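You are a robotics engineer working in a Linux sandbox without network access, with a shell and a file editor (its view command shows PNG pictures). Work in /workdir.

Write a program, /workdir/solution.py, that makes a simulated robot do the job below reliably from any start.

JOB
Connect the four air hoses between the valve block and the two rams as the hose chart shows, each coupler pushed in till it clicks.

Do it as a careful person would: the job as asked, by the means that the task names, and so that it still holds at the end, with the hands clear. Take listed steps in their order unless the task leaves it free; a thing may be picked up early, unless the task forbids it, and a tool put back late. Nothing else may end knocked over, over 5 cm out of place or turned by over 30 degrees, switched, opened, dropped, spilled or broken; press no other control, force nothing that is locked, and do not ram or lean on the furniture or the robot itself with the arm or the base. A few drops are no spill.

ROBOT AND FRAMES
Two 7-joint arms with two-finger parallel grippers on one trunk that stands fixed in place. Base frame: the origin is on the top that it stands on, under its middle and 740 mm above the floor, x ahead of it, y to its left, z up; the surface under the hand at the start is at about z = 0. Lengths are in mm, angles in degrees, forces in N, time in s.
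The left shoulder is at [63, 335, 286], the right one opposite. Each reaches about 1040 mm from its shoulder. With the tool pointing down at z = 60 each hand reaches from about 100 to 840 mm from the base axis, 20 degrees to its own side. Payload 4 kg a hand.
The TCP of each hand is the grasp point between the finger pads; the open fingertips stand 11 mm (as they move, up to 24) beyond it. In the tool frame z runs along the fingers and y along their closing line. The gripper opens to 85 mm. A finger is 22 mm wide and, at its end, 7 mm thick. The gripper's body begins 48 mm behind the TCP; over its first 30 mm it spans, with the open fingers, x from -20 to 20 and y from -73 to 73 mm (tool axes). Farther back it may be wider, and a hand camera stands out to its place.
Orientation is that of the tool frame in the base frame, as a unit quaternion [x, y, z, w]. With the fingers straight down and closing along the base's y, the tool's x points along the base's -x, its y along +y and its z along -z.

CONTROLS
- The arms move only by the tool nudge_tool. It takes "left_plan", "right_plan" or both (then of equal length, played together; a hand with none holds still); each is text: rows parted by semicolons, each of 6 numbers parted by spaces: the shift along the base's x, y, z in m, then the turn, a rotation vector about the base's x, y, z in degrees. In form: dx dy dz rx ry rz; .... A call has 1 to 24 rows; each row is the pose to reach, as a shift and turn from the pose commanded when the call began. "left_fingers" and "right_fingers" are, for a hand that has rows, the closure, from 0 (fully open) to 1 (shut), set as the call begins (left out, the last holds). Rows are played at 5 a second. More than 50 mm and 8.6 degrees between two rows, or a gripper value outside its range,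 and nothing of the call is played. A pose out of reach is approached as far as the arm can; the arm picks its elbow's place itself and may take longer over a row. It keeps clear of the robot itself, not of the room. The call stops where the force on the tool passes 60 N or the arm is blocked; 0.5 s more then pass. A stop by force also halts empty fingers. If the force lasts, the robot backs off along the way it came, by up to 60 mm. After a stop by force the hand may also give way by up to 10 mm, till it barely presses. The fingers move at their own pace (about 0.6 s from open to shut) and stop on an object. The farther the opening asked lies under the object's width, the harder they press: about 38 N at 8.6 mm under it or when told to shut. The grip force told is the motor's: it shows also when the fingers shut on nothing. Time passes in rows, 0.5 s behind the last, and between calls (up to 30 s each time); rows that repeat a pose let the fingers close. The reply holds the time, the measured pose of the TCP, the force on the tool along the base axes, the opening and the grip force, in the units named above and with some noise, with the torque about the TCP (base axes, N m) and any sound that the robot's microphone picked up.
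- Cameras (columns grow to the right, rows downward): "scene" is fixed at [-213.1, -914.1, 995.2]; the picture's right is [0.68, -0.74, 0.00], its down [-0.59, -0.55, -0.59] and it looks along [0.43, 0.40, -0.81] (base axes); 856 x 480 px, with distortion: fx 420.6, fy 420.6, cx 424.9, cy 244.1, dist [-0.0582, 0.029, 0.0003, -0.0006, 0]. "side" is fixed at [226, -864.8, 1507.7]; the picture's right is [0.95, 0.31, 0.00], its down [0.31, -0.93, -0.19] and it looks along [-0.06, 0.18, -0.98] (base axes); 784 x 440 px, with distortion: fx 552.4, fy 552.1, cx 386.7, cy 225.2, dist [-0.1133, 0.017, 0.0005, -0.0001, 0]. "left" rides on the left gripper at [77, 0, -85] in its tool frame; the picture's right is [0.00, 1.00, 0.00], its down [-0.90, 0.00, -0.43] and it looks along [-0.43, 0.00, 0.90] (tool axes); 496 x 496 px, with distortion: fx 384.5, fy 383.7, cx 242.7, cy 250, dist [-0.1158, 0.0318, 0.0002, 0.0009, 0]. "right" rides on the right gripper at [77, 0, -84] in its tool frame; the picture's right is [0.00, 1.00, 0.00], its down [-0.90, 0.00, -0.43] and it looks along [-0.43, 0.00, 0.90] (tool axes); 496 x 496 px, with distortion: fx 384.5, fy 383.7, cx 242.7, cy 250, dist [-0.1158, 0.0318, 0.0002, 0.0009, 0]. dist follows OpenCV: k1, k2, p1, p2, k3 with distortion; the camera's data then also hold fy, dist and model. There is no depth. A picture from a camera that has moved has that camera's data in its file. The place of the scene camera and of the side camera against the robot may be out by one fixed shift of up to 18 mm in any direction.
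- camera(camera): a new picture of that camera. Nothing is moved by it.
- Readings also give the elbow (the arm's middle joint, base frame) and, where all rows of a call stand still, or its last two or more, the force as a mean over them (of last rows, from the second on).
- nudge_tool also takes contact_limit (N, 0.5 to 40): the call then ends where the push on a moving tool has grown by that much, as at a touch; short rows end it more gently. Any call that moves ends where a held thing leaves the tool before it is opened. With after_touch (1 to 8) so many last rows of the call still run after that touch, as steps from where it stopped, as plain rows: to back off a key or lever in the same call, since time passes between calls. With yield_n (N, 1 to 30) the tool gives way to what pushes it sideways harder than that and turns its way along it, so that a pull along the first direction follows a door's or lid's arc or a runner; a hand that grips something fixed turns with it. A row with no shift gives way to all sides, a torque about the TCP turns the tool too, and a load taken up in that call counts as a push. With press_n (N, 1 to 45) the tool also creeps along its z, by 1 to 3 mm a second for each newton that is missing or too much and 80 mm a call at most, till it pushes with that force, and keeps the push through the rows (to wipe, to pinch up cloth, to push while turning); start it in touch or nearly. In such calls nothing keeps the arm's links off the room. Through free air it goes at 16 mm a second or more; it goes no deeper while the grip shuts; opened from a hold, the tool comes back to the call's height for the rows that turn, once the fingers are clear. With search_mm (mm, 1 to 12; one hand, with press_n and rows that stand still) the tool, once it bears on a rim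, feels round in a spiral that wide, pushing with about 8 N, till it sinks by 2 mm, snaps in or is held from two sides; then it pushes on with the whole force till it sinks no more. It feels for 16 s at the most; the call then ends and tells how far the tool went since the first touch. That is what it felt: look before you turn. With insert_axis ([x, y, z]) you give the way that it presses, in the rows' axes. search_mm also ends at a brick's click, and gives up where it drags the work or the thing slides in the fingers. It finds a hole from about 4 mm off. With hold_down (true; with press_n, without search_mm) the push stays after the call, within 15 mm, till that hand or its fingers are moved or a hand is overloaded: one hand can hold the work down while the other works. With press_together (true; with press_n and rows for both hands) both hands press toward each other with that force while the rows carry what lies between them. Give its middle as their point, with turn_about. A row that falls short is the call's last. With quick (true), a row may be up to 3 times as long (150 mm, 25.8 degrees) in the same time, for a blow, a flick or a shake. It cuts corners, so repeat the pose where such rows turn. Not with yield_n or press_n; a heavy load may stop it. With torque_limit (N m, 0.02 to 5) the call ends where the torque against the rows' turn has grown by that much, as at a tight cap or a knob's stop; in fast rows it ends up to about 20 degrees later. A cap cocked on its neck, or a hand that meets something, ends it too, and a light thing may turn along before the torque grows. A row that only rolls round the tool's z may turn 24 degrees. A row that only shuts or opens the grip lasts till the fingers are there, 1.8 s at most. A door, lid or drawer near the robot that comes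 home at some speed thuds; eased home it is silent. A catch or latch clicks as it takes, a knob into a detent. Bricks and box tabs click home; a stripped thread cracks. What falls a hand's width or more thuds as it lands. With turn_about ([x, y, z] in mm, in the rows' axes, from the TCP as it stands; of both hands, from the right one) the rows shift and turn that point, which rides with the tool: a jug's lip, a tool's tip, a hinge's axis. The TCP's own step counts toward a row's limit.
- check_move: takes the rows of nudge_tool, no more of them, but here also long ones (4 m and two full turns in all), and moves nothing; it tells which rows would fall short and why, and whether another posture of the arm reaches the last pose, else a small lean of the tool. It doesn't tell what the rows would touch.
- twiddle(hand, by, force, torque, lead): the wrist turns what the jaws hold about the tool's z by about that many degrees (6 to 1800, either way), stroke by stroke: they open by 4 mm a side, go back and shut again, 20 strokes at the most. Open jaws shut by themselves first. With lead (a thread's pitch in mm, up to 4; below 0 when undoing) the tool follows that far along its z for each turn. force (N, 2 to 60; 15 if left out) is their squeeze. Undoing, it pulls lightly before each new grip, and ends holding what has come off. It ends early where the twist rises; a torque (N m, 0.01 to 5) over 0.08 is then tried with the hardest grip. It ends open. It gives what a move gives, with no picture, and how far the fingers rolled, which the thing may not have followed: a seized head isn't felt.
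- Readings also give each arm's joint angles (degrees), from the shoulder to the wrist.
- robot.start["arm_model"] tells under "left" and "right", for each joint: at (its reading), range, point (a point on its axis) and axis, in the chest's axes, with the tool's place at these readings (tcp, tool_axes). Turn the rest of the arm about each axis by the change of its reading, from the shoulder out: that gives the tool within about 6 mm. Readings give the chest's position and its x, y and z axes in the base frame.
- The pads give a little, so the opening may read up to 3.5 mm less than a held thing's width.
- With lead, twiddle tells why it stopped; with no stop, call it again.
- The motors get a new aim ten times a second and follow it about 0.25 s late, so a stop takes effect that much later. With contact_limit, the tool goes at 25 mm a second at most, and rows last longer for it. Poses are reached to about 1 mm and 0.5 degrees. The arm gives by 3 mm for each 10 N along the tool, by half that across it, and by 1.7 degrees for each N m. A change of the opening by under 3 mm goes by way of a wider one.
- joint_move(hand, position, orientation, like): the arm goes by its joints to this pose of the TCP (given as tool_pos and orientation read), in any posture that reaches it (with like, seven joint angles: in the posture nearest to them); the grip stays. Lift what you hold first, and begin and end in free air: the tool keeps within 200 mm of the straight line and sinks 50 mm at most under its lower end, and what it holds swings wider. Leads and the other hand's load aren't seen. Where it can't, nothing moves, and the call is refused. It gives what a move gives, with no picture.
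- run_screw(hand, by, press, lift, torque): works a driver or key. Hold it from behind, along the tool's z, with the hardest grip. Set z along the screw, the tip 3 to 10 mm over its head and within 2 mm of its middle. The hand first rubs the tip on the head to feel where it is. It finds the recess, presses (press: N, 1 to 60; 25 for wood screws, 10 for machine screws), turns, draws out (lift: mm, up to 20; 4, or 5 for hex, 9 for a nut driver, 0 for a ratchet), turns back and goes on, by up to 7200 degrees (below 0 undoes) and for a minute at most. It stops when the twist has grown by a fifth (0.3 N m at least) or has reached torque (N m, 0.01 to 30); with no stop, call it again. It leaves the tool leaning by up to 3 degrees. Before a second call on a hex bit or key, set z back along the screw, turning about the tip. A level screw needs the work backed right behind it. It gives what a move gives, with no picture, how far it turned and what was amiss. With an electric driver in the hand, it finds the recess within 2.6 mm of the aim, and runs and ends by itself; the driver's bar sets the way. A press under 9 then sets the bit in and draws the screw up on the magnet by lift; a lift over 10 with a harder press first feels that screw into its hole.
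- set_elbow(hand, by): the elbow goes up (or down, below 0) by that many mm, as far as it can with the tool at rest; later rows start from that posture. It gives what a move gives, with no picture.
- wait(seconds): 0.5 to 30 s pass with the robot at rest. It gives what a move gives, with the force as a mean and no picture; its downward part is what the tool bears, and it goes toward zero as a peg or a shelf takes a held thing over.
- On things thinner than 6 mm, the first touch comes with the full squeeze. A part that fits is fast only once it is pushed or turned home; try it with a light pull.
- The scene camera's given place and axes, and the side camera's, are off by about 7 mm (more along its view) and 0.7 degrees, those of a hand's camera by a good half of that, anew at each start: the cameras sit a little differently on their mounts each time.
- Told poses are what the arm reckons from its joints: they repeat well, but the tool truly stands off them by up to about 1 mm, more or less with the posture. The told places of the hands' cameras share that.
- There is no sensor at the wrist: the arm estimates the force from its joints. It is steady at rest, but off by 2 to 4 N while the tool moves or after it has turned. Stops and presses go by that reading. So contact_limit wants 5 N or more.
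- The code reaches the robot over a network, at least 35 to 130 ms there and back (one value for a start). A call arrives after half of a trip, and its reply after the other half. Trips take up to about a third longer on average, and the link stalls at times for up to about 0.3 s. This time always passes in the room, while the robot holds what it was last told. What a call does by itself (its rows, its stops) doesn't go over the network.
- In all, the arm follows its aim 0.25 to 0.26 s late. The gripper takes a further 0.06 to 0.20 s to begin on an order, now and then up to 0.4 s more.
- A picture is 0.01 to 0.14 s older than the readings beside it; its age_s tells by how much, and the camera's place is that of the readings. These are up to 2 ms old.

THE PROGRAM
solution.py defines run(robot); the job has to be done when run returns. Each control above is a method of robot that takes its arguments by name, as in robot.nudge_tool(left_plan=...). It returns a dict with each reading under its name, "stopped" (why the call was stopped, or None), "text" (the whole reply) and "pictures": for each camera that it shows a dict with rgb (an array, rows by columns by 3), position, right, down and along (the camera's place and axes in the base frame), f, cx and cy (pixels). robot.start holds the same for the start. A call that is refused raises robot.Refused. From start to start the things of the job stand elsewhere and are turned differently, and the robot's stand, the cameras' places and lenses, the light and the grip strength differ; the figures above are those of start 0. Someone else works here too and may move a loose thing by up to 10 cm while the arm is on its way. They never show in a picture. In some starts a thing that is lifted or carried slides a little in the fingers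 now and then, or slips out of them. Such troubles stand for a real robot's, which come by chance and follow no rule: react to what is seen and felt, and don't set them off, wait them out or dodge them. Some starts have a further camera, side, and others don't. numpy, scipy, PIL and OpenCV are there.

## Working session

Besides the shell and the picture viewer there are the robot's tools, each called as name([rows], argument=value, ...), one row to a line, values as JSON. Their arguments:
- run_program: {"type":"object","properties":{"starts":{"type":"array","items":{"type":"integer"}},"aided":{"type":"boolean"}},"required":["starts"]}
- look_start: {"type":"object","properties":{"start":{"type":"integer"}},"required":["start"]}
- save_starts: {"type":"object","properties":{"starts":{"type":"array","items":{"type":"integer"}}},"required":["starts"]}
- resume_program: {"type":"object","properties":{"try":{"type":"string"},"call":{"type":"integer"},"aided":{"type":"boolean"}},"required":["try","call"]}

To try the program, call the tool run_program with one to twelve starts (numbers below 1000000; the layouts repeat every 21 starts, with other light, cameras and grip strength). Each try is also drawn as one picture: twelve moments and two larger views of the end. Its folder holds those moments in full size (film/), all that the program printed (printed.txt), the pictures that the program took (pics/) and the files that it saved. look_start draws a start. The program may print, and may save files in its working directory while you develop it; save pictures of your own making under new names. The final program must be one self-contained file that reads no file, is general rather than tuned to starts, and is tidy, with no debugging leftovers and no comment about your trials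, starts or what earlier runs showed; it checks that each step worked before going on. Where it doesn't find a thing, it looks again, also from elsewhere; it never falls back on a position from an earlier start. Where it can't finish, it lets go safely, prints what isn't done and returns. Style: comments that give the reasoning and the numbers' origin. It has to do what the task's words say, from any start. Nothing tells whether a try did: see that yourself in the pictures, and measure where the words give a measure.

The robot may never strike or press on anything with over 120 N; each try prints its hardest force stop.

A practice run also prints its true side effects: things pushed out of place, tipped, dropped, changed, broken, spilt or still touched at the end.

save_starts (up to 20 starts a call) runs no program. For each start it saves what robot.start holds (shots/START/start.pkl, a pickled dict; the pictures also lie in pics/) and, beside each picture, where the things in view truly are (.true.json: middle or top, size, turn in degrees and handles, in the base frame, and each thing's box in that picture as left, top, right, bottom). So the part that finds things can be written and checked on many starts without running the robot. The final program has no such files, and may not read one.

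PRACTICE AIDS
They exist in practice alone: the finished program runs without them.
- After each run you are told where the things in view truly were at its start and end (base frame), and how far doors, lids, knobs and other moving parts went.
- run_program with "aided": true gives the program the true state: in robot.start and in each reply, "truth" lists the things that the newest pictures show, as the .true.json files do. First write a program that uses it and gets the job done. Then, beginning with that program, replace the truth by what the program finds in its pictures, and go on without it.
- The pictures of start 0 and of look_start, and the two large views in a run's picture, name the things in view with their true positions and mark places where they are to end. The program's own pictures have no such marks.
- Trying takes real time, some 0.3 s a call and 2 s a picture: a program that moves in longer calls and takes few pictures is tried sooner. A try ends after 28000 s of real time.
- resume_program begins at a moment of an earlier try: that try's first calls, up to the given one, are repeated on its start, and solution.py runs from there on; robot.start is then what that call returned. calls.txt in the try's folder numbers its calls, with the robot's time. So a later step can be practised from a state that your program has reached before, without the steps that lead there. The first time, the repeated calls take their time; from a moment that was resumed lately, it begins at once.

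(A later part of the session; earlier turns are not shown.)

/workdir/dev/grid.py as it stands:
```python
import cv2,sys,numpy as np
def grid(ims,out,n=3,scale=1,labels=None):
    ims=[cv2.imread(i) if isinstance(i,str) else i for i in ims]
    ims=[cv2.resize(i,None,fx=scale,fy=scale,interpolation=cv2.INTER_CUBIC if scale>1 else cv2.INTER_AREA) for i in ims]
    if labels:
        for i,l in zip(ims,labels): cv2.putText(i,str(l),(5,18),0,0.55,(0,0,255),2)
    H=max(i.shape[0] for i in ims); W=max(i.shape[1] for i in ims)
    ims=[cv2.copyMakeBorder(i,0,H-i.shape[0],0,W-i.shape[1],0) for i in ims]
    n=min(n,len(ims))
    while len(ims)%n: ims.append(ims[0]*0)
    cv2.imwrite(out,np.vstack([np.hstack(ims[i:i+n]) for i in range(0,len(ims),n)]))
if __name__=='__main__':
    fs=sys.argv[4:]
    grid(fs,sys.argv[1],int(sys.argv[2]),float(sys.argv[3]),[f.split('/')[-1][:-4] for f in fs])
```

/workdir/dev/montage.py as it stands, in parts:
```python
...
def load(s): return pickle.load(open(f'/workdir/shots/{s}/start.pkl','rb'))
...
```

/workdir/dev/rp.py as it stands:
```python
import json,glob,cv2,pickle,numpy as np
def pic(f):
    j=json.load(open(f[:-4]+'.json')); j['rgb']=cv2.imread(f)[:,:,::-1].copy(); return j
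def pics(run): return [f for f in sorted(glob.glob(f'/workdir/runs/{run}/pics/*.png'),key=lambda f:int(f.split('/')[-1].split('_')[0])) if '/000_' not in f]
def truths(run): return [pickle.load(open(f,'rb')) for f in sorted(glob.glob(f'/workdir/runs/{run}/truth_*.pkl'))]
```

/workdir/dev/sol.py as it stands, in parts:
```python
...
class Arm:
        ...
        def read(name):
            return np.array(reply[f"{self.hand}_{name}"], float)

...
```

```bash
cd /workdir; grep -v '^  #' runs/017_start57/log.txt | cut -c1-180 | grep -v '^measured\|^held\|^pull\|^taken\|seat' | tail -n +3; python3 - <<'E'
import re,sys; sys.path.insert(0,'dev')
from rp import pics
ns=[int(m) for m in re.findall(r'#(\d+) camera',open('runs/017_start57/log.txt').read())]
P=pics('017_start57'); print(' '.join(P[ns.index(n)] for n in ns if 160<=n<=262)); print([n for n in ns if 160<=n<=262])
open('/tmp/fl','w').write(' '.join(P[ns.index(n)] for n in (222,224,226,228,230,252,254,259,261)))
E
python3 dev/grid.py view/g57.png 3 0.9 $(cat /tmp/fl)
```

```text
   yellow 0 [-43.7  26.    8. ] -80 cost 46.4 (18.3, 5, 0, array([-7.1, -8.9]))
   blue 0 [-152.   140.3    8. ] -98 cost 47.1 (6.0, 2, 0, array([-0.,  0.]))
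   blue 0 [-101.8  485.1    8. ] 81 cost 47.1 None
   orange 0 [ -65.1 -385.1    8. ] -65 cost 49.2 None
   orange 0 [-326.6 -154.7    8. ] 161 cost 49.2 None
blue hose: connected to valve 1
   blue 0 [-293.7  258.5    8. ] 126 cost 0.0 (3.3, 1, 17, array([-0.,  0.]))
blue hose: connected to dose ram B
   yellow 0 [-90.1 398.6   8. ] 93 cost 46.5 (12.9, 5, 0, array([-0.,  0.]))
   yellow 0 [-43.4  21.6   8. ] -82 cost 46.5 None
   orange 0 [ -65.  -385.3    8. ] -65 cost 49.1 (7.1, 3, 0, array([-0.,  0.]))
   orange 0 [-326.1 -155.3    8. ] 160 cost 49.1 None
   green 0 [-240.5   92.     8. ] 107 cost 49.6 None
orange hose: connected to valve 2
   orange 0 [-314.4  219.5    8. ] 127 cost 0.0 (5.6, 6, 0, array([-0.,  0.]))
orange hose: connected to nozzle ram A
   yellow 0 [-87.3 398.7   8. ] 92 cost 46.4 (12.1, 5, 0, array([-0.,  0.]))
   green 0 [-122.2 -296.1    8. ] -86 cost 48.3 (9.1, 4, 0, array([-7.,  0.]))
   green 0 [-237.8   87.7    8. ] 117 cost 48.3 (7.7, 0, -33, array([-0.,  0.]))
green hose: it did not click in
   yellow 0 [-89.5 399.3   8. ] 92 cost 46.4 (5.8, 7, 0, array([-0.,  0.]))
   green 0 [-372.8   39.5    8. ] -138 cost 49.4 None
yellow hose: connected to nozzle ram B
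   yellow 0 [-362.7 -123.3    8. ] 161 cost 0.0 (1.3, 5, 0, array([-0.,  0.]))
yellow hose: connected to valve 4
   green 0 [-373.7   40.6    8. ] -136 cost 50.3 (10.1, 4, 0, array([-7.,  0.]))
green hose: connected to valve 3
   green 50 [-347.2   54.8    8. ] 166 cost 22.0 (19.8, None, 0, array([-0.,  0.]))
   green 95 [-303.4   43.8    8. ] 165 cost 23.8 None
   green 122 [-277.5   37.     8. ] 165 cost 24.9 None
   green 0 [-414.5   74.7    8. ] 160 cost 5.1 (4.1, 0, 0, array([-14.,   0.]))
green hose: connected to dose ram A
All four hoses are connected.
/workdir/runs/017_start57/pics/195_left.png /workdir/runs/017_start57/pics/197_left.png /workdir/runs/017_start57/pics/200_left.png /workdir/runs/017_start57/pics/203_left.png /workdir/runs/017_start57/pics/205_left.png /workdir/runs/017_start57/pics/220_left.png /workdir/runs/017_start57/pics/229_left.png /workdir/runs/017_start57/pics/232_left.png /workdir/runs/017_start57/pics/234_left.png /workdir/runs/017_start57/pics/236_left.png /workdir/runs/017_start57/pics/238_left.png /workdir/runs/017_start57/pics/247_left.png /workdir/runs/017_start57/pics/256_left.png /workdir/runs/017_start57/pics/258_left.png /workdir/runs/017_start57/pics/261_left.png /workdir/runs/017_start57/pics/263_left.png /workdir/runs/017_start57/pics/265_left.png /workdir/runs/017_start57/pics/279_left.png /workdir/runs/017_start57/pics/288_left.png /workdir/runs/017_start57/pics/291_left.png /workdir/runs/017_start57/pics/294_left.png /workdir/runs/017_start57/pics/296_left.png /workdir/runs/017_start57/pics/298_left.png
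[166, 168, 170, 173, 175, 188, 197, 199, 201, 203, 205, 213, 222, 224, 226, 228, 230, 243, 252, 254, 257, 259, 261]
```

View /workdir/runs/017_start57/film.png

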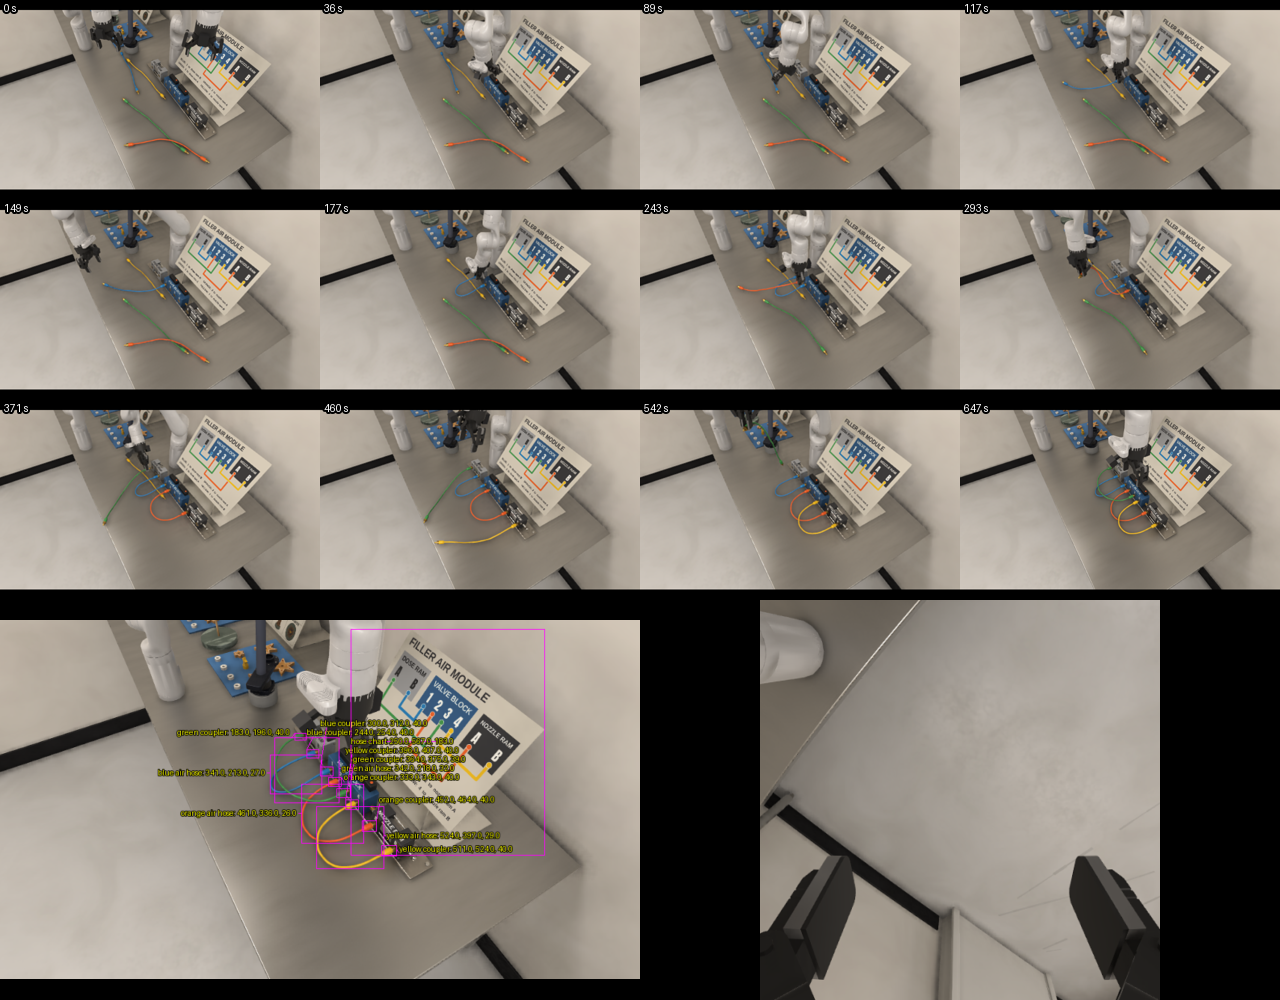

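View /workdir/view/g57.png

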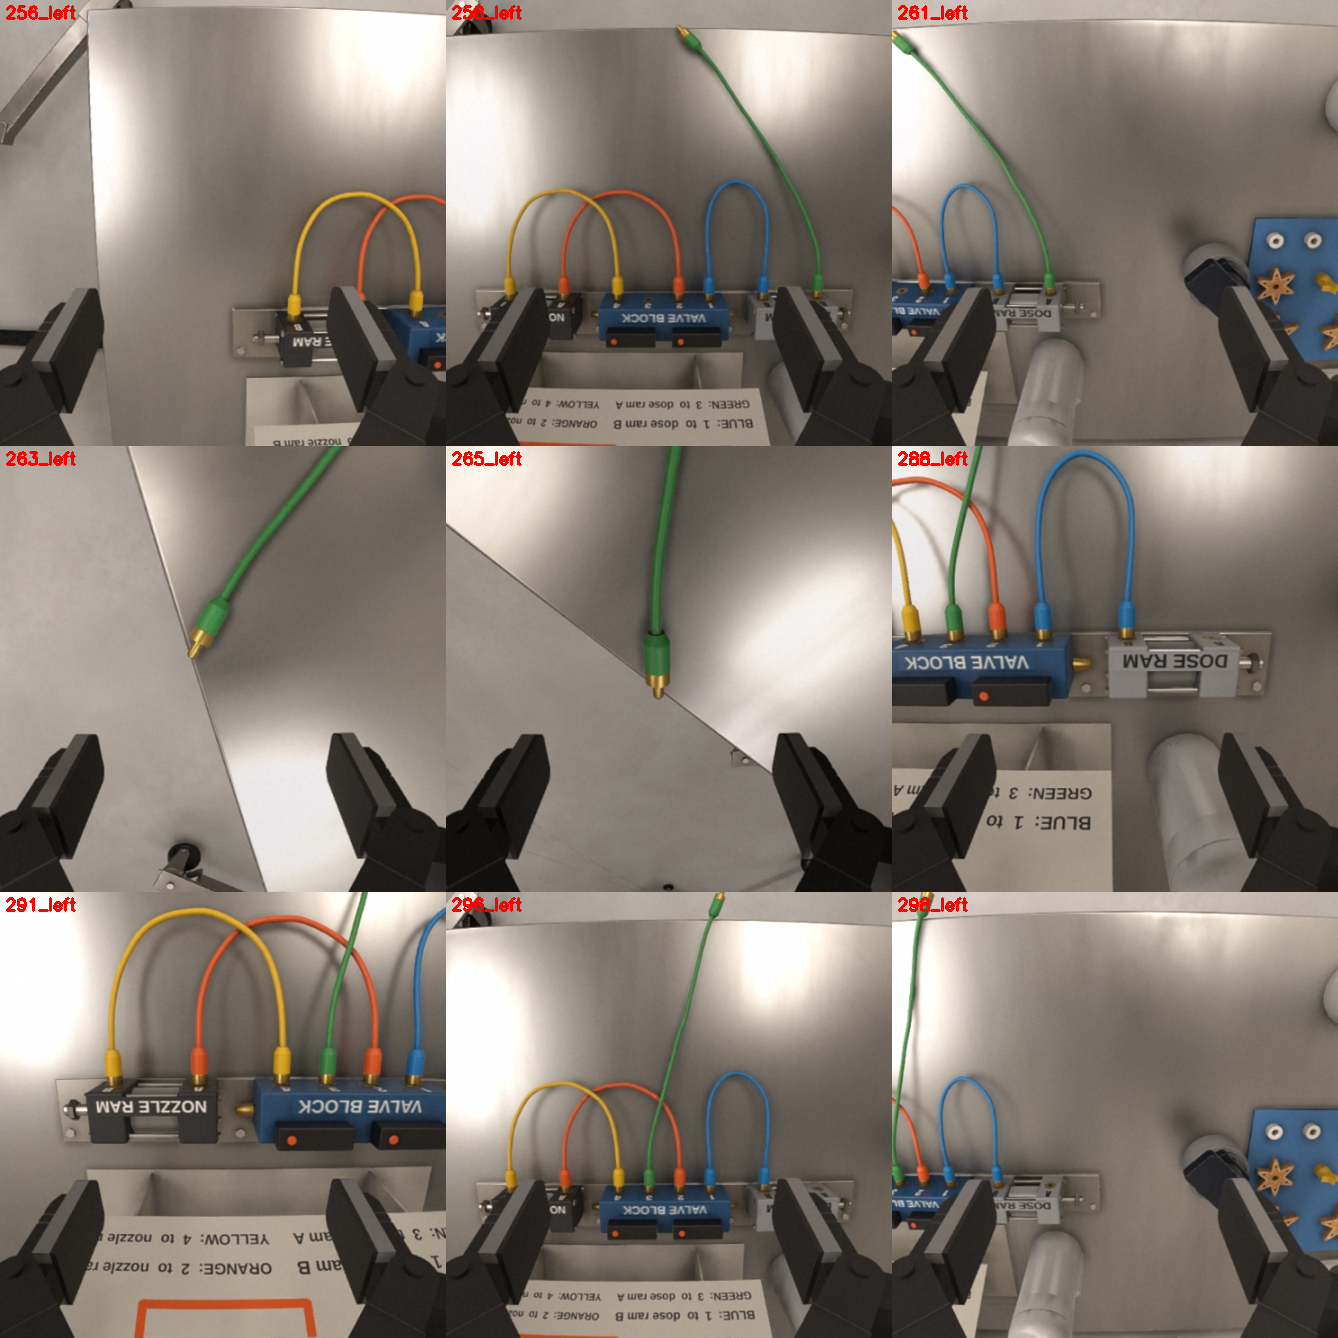

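```bash
cd /workdir; grep -B24 -A3 'did not click' runs/017_start57/log.txt | cut -c1-230; python3 - <<'E'
import pickle,glob
last=None
for f in sorted(glob.glob('/workdir/runs/017_start57/truth_*.pkl')):
    for t in pickle.load(open(f,'rb')):
        if t['name']=='hose chart' and (t['centre'],t.get('yaw'))!=last:
            last=(t['centre'],t.get('yaw')); print(f[-7:-4],last)
        if t['name']=='green coupler' and t['centre'][2]>30 and 160<int(f[-7:-4])<230: print('   ',f[-7:-4],t['centre'])
E
```

```text
  #144 camera left 1.3s
measured [449.2 136.    8.  251.5  -0.    0. ] guess [446.8 138.    8.  252.    0.    0. ]
taken 0 0 -33 [ 0.  0.  0. -0. -0.  0.] way yaws [117. 116. 116. 116. 116.  55.  55.  55.  55.  55.   0.   0.   0.   0.] top 466.0
  #145 nudge l t=346 real=2.8/707 p=[449.4 135.9 110. ] F=[-2.3 -1.5  0.6] w=26.9 q=[ 26  31   0 105   0  44 -98] dq=0  
  #146 nudge l t=347 real=0.8/708 p=[449.3 136.3  45.3] F=[-2.7 -2.1 -0.4] w=26.9 q=[ 27  38   1 108  -1  34 -97] dq=0  
  #147 nudge l t=349 real=1.7/709 p=[449.4 136.   25.1] F=[-0.5  2.3 -0.4] w=26.9 q=[ 27  41   1 109  -1  30 -97] dq=0  
  #148 nudge l t=350 real=2.2/711 p=[449.4 136.1  25.3] F=[-0.2  2.3 -0.6] w=15.7 q=[ 27  41   1 109  -1  30 -97] dq=0  
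  #149 nudge l t=352 real=2.8/714 p=[449.1 136.2 109.8] F=[ 2.1  0.7 -2. ] w=15.7 q=[ 27  31   2 105  -1  44 -97] dq=0  
  #150 joint l t=354 real=6.0/720 p=[449.3 136.2 284.8] F=[1.8 0.2 0.8] w=15.7 q=[ 28  18   3  88  -1  73 -97] dq=3  
  #151 joint l t=357 real=5.6/726 p=[444.3 149.3 482.9] F=[ 0.   2.2 -1.9] w=15.7 q=[ 26  18   3  53  -1 110 -89] dq=3  
  #152 joint l t=361 real=9.4/735 p=[404.4 254.8 483.5] F=[ 2.   0.3 -1.1] w=16.0 q=[ 11   7  -1  66   0 106 -22] dq=1  
  #153 joint l t=362 real=2.7/738 p=[459.2 191.6 461.2] F=[ 3.2  0.4 -1.6] w=16.0 q=[ 19  16   0  58   0 105 -29] dq=0  
  #154 joint l t=366 real=7.1/745 p=[288.3 160.8 263.4] F=[ 3.7  2.2 -2.3] w=16.0 q=[ 28   0  -8 115   0  65 -46] dq=8  
  #155 joint l t=368 real=6.0/751 p=[229.  158.7 151.3] F=[ 2.3  0.1 -1.4] w=16.0 q=[ 68  16  -2 128  24  54 -57] dq=2  
  #156 joint l t=370 real=3.2/754 p=[207.8 160.  114.3] F=[ 4.   0.8 -1.6] w=16.0 q=[ 83  25  -2 134  35  50 -69] dq=2  
  #157 camera left 1.9s
held [ 0.  0.  0. -0. -0.  0.] -> [ 0.4  0.1 -0.3  0.   0.3  0. ] 0.033659779820743814
  #158 nudge l t=371 real=4.0/761 p=[199.2 168.6  54.8] F=[ 4.3  0.6 -0.4] w=16.0 q=[ 87  36   2 138  42  37 -82] dq=0  
  #159 nudge l t=373 real=5.1/766 p=[181.5 183.2  54.7] F=[ 18.8 -13.9  -2. ] w=15.7 q=[ 92  35   2 142  43  34 -87] dq=0  heard: snap
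  #160 nudge l t=375 real=3.4/769 p=[186.2 179.2  54.3] F=[-6.1 -0.1 -3.8] w=15.7 q=[ 89  36   1 140  42  35 -84] dq=0  
pull -1.0224884411049315 1.702244696792268 4.252273417027433 {'snap'}
  #161 nudge l t=376 real=1.6/771 p=[184.5 180.4  54.6] F=[ 8.2 -7.4 -1.4] w=15.7 q=[ 91  36   2 141  43  35 -86] dq=0  
  #162 nudge l t=377 real=2.0/773 p=[184.  183.4  54.4] F=[-0.2  0.4 -2.4] w=27.5 q=[ 90  36   2 141  42  35 -85] dq=0  
  #163 nudge l t=378 real=1.5/774 p=[156.3 156.6 113.8] F=[ 0.3  0.4 -1.7] w=27.5 q=[ 90  26  -6 134  30  52 -76] dq=0  
green hose: it did not click in
  #164 nudge l t=380 real=1.4/776 p=[156.4 156.3 113.6] F=[ 0.1  0.4 -1.6] w=84.8 q=[ 90  26  -6 133  30  52 -76] dq=0  
  #165 joint l t=383 real=3.1/779 p=[192.1   8.5 417.7] F=[-1.2  0.1 -2.1] w=84.8 q=[ 79   0  -2  89  15  86 -71] dq=2  
  #166 camera left 1.6s
005 ([251.0, 562.0, 183.0], 46.0)
080 ([250.0, 567.0, 183.0], 45.0)
    166 [186.0, 193.0, 40.0]
    168 [186.0, 193.0, 40.0]
    170 [186.0, 193.0, 40.0]
    173 [186.0, 193.0, 40.0]
    175 [186.0, 193.0, 40.0]
    188 [186.0, 193.0, 40.0]
    197 [186.0, 193.0, 40.0]
    199 [186.0, 193.0, 40.0]
    201 [186.0, 193.0, 40.0]
    203 [186.0, 193.0, 40.0]
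    205 [186.0, 193.0, 40.0]
    213 [186.0, 193.0, 40.0]
    222 [186.0, 193.0, 40.0]
    224 [186.0, 193.0, 40.0]
    226 [186.0, 193.0, 40.0]
    228 [186.0, 193.0, 40.0]
```

```bash
cd /workdir; python3 - <<'E'
import pickle,glob
print([(f[-7:-4],t['centre'][:2]) for f in sorted(glob.glob('/workdir/runs/017_start57/truth_*.pkl'))[:24] for t in pickle.load(open(f,'rb')) if t['name']=='hose chart'])
E
grep '^  #' runs/017_start57/log.txt | sed -n '1,80p' | grep -v camera | cut -c1-125
```

```text
[('005', [251.0, 562.0]), ('007', [251.0, 562.0]), ('009', [251.0, 562.0]), ('011', [251.0, 562.0]), ('013', [251.0, 562.0]), ('015', [251.0, 562.0]), ('024', [251.0, 562.0]), ('026', [251.0, 562.0]), ('039', [251.0, 562.0]), ('065', [251.0, 562.0]), ('080', [250.0, 567.0]), ('082', [250.0, 567.0]), ('096', [250.0, 567.0])]
  #1 nudge l t=1 real=0.9/1 p=[414.3 470.6 437.2] F=[ 1.1  0.1 -0.9] w=85.1 q=[  16   11   50   74   -9   99 -149] dq=0  
  #2 nudge r t=3 real=1.2/2 p=[371.9  55.6 436.7] F=[ 2.  -0.3 -2.2] w=85.1 q=[ 51  27   1  47   0 106 129] dq=0  
  #3 joint r t=14 real=8.3/27 p=[ 332.2 -429.3  467.1] F=[ 2.2 -3.  -0.6] w=85.1 q=[-10  -2  10  79   0 103 110] dq=10  
  #4 joint l t=24 real=8.4/36 p=[320.6 392.5 517.9] F=[ 1.7 -1.5 -1.8] w=85.1 q=[ 19  -6  29  72   2 111  31] dq=3  
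  #6 joint l t=28 real=3.6/45 p=[500.1 498.9 173.4] F=[ 0.  -2.3 -3.8] w=85.1 q=[-6 41 17 76 -1 80 36] dq=1  
  #8 joint l t=31 real=2.5/49 p=[381.5 396.4 175.2] F=[ 1.3 -0.6 -0.5] w=85.1 q=[  1  15   0 119  18  50  67] dq=0  
  #10 joint l t=34 real=1.9/53 p=[349.1 359.2 175. ] F=[ 3.2 -3.  -1.9] w=85.1 q=[  4  16   1 118  11  58  35] dq=1  
  #12 joint l t=36 real=1.7/56 p=[323.3 325.6 173.5] F=[ 0.9 -1.  -1.7] w=85.1 q=[  3  19   0 115   2  65   5] dq=0  
  #14 joint l t=38 real=2.0/60 p=[208.4 209.3 173.1] F=[ 3.  -0.9 -1.2] w=85.1 q=[ 28  11 -26 128  13  60  12] dq=2  
  #16 nudge l t=42 real=3.0/76 p=[208.7 209.4 173.1] F=[ 2.9 -1.3 -2. ] w=85.1 q=[ 28  11 -26 128  13  60  12] dq=0  
  #17 joint l t=45 real=3.9/80 p=[268.5 -26.3 418.5] F=[ 0.4  0.2 -2.8] w=85.1 q=[ 33  14 -37  73  10  92 -23] dq=1  
  #19 joint l t=49 real=3.6/86 p=[501.5 207.7 418.1] F=[ 1.7 -2.6 -0.7] w=85.1 q=[ -8  21 -36  64  11  95  20] dq=3  
  #21 joint l t=52 real=2.7/91 p=[658.2 475.3 417.9] F=[ 4.4 -1.6 -1.8] w=85.1 q=[-26  36 -23  40   8  91  20] dq=2  
  #23 joint l t=89 real=24.8/217 p=[368.9 207.6 144.4] F=[ 2.2 -1.1 -2.6] w=85.1 q=[  6  20  -1 120 -21  46 120] dq=1  
  #25 joint l t=91 real=1.8/222 p=[349.1 160.8 110.1] F=[ 0.4 -1.7 -1.1] w=85.1 q=[ 28  22  -3 123   2  35 111] dq=3  
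  #27 nudge l t=96 real=3.5/244 p=[351.5 162.7 110.2] F=[-0.1 -1.3 -1. ] w=27.5 q=[ 27  22  -3 123   2  35 112] dq=0  
  #28 nudge l t=97 real=1.6/245 p=[351.8 163.4  45. ] F=[-0.8 -0.8 -1.2] w=27.5 q=[ 28  31  -2 126   4  22 110] dq=0  
  #29 nudge l t=98 real=1.2/246 p=[351.8 163.4  25. ] F=[ 2.9 -0.2  0.1] w=27.5 q=[ 28  34  -2 127   4  19 110] dq=0  
  #30 nudge l t=100 real=2.2/249 p=[351.7 163.4  24.9] F=[2.8 0.3 0.2] w=15.7 q=[ 28  34  -2 127   4  19 110] dq=0  
  #31 nudge l t=101 real=3.1/252 p=[351.7 163.  110.3] F=[0.5 0.6 0.4] w=15.7 q=[ 27  22  -3 123   2  35 111] dq=0  
  #32 joint l t=104 real=5.7/257 p=[351.7 162.5 279.2] F=[ 1.4  0.3 -0.4] w=15.7 q=[ 25   6  -5 106   1  68 113] dq=5  
  #33 joint l t=106 real=4.5/262 p=[336.4 152.9 424.5] F=[ 1.9  0.2 -1.4] w=15.7 q=[ 26   2  -6  83   0  95 104] dq=6  
  #34 joint l t=110 real=7.1/269 p=[258.2  77.5 424.1] F=[ 3.2 -1.2  0.7] w=15.7 q=[ 37   1 -15  84   0  95  48] dq=15  
  #35 joint l t=111 real=3.7/273 p=[305.9  36.9 401.7] F=[ 1.4  0.2 -0.6] w=15.7 q=[49  9 -1 79  0 92 50] dq=1  
  #36 joint l t=114 real=4.8/278 p=[329.8 177.6 239.8] F=[ 4.4 -1.  -0.8] w=15.7 q=[ 34   5   5 115   0  60  71] dq=5  
  #37 joint l t=115 real=4.2/282 p=[331.8 255.  149.3] F=[ 3.4  0.  -0.6] w=15.7 q=[ 16  11   2 129  -1  40  51] dq=2  
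  #38 joint l t=117 real=3.8/286 p=[329.8 283.2 117.2] F=[ 2.6 -2.1 -1.8] w=15.7 q=[  9  15   0 133   0  32  36] dq=1  
  #40 nudge l t=119 real=3.3/292 p=[319.9 292.7  56.6] F=[ 1.5  0.2 -2.4] w=15.7 q=[  7  25  -1 140   0  15  37] dq=0  
  #41 nudge l t=121 real=4.1/297 p=[304.6 307.7  57.3] F=[ 10.4 -21.6  -2.7] w=15.7 q=[  2  23  -3 143   0  12  41] dq=0  hea
  #42 nudge l t=122 real=2.8/299 p=[306.5 306.1  56.5] F=[-3.8  7.6  2.9] w=15.7 q=[  5  24   0 142   1  15  38] dq=0  
  #43 nudge l t=123 real=1.8/301 p=[306.3 306.4  57. ] F=[ 2.9 -8.8  2.1] w=15.7 q=[  3  24  -2 142   0  13  39] dq=0  
  #44 nudge l t=124 real=2.3/303 p=[305.7 306.3  56.9] F=[ 0.6 -1.5  1. ] w=26.9 q=[  5  24   0 142   1  14  39] dq=0  
  #45 nudge l t=126 real=1.4/305 p=[305.7 306.8 127.7] F=[ 1.8 -0.5  2.6] w=26.9 q=[  4  10  -2 137   0  33  39] dq=0  
  #46 nudge l t=127 real=1.2/306 p=[305.8 307.  127.3] F=[ 2.3 -0.5  1.4] w=85.1 q=[  4  10  -2 137   0  33  39] dq=0  
  #47 joint l t=131 real=3.8/310 p=[268.4 -26.2 418.6] F=[ 1.4 -0.5  0. ] w=85.1 q=[ 59  11  -1  74   1  91 -16] dq=1  
  #49 joint l t=135 real=3.8/319 p=[501.7 208.1 418.1] F=[ 0.9 -0.2  0.9] w=85.1 q=[15 18  1 65 -2 94 31] dq=1  
  #51 joint l t=138 real=2.6/323 p=[658.2 477.1 417. ] F=[ 2.1 -0.1 -0.7] w=85.1 q=[-18  34   0  42  -7  90  27] dq=0  
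  #53 joint l t=149 real=10.1/336 p=[358.1 -72.7 145.3] F=[ 1.4 -1.7  0.5] w=85.1 q=[  60   43    2   76    9   74 -144] dq=2
  #55 joint l t=151 real=2.2/340 p=[366.  -22.4 109.7] F=[-0.9 -1.5  1. ] w=85.1 q=[  50   34    1   99   -1   47 -129] dq=1 
  #57 nudge l t=156 real=4.4/349 p=[365.7 -25.4 109.6] F=[ 0.  -1.   1.6] w=26.9 q=[  50   34    1   98   -1   47 -129] dq=0 
  #58 nudge l t=157 real=2.0/351 p=[365.8 -25.6  44.7] F=[-0.5  0.6  0.8] w=26.9 q=[  50   41    1  101   -2   38 -128] dq=0 
  #59 nudge l t=158 real=3.1/354 p=[365.9 -25.2  24.6] F=[ 2.4 -2.5  2.3] w=26.9 q=[  50   43    2  102   -2   35 -128] dq=0 
  #60 nudge l t=160 real=2.6/357 p=[365.9 -25.2  24.6] F=[ 1.6 -2.1  2.5] w=15.7 q=[  50   43    2  102   -2   35 -128] dq=0 
  #61 nudge l t=161 real=4.6/361 p=[365.4 -24.9 109.7] F=[ 1.9 -0.5 -0.4] w=15.7 q=[  51   34    2   98   -2   48 -128] dq=0 
  #62 joint l t=167 real=15.3/377 p=[299.9  89.4 113.6] F=[ 0.9 -2.5  0. ] w=16.0 q=[ 38  19  -1 128 -15  28 -24] dq=1  
  #63 joint l t=172 real=10.5/387 p=[280.4 209.9 115.5] F=[ 1.1 -1.5  0.6] w=16.0 q=[ 10  17  -1 133 -22  39  46] dq=1  
  #64 joint l t=173 real=2.5/390 p=[277.  229.8 116. ] F=[ 1.8 -1.1  1.1] w=16.0 q=[  6  18  -2 133 -20  42  54] dq=2  
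  #66 nudge l t=175 real=4.4/397 p=[268.6 237.3  55.5] F=[-0.4 -0.6 -0.4] w=16.0 q=[  3  28  -4 138 -26  27  62] dq=0  
  #67 nudge l t=177 real=4.1/401 p=[252.2 253.5  56.1] F=[ 10.3 -21.   -3.3] w=15.7 q=[ -3  27  -6 142 -26  24  68] dq=0  hea
  #68 nudge l t=179 real=4.2/405 p=[254.3 250.6  55.4] F=[-4.4  6.9 -1.5] w=15.7 q=[  0  28  -5 140 -25  26  65] dq=0  
  #69 nudge l t=180 real=1.7/407 p=[253.8 251.7  55.9] F=[  5.3 -10.1  -2.2] w=15.7 q=[ -2  28  -6 141 -26  24  67] dq=0  
  #70 nudge l t=181 real=1.7/409 p=[254.1 253.1  56.5] F=[ 1.4 -0.1  0.4] w=27.5 q=[ -1  27  -5 141 -25  25  66] dq=0  
  #71 nudge l t=182 real=1.3/410 p=[267.6 267.8 123.2] F=[ 2.2 -0.2  1.8] w=27.5 q=[ -1  16   0 134 -18  43  60] dq=0  
  #72 nudge l t=184 real=1.1/411 p=[267.8 267.9 123.7] F=[ 1.7 -0.5  2.5] w=85.1 q=[ -1  16   0 134 -17  44  60] dq=0  
  #73 joint l t=188 real=3.8/415 p=[268.4 -26.6 418.5] F=[ 2.8 -0.1 -0.4] w=85.1 q=[ 57  11  -4  74   2  91 -16] dq=4  
  #75 joint l t=192 real=3.3/421 p=[501.4 207.9 418.4] F=[ 2.4 -1.2  1.3] w=85.1 q=[14 18  0 65 -2 94 31] dq=0  
  #77 joint l t=195 real=2.9/425 p=[658.3 477.  417.3] F=[ 2.2 -2.2 -1. ] w=85.1 q=[-17  34   1  42  -8  90  27] dq=1  
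  #79 joint l t=217 real=18.9/466 p=[651.5 630.  149.5] F=[ 2.1 -0.6  0.9] w=85.1 q=[-29  61   9  36 -17  88 114] dq=4  
```

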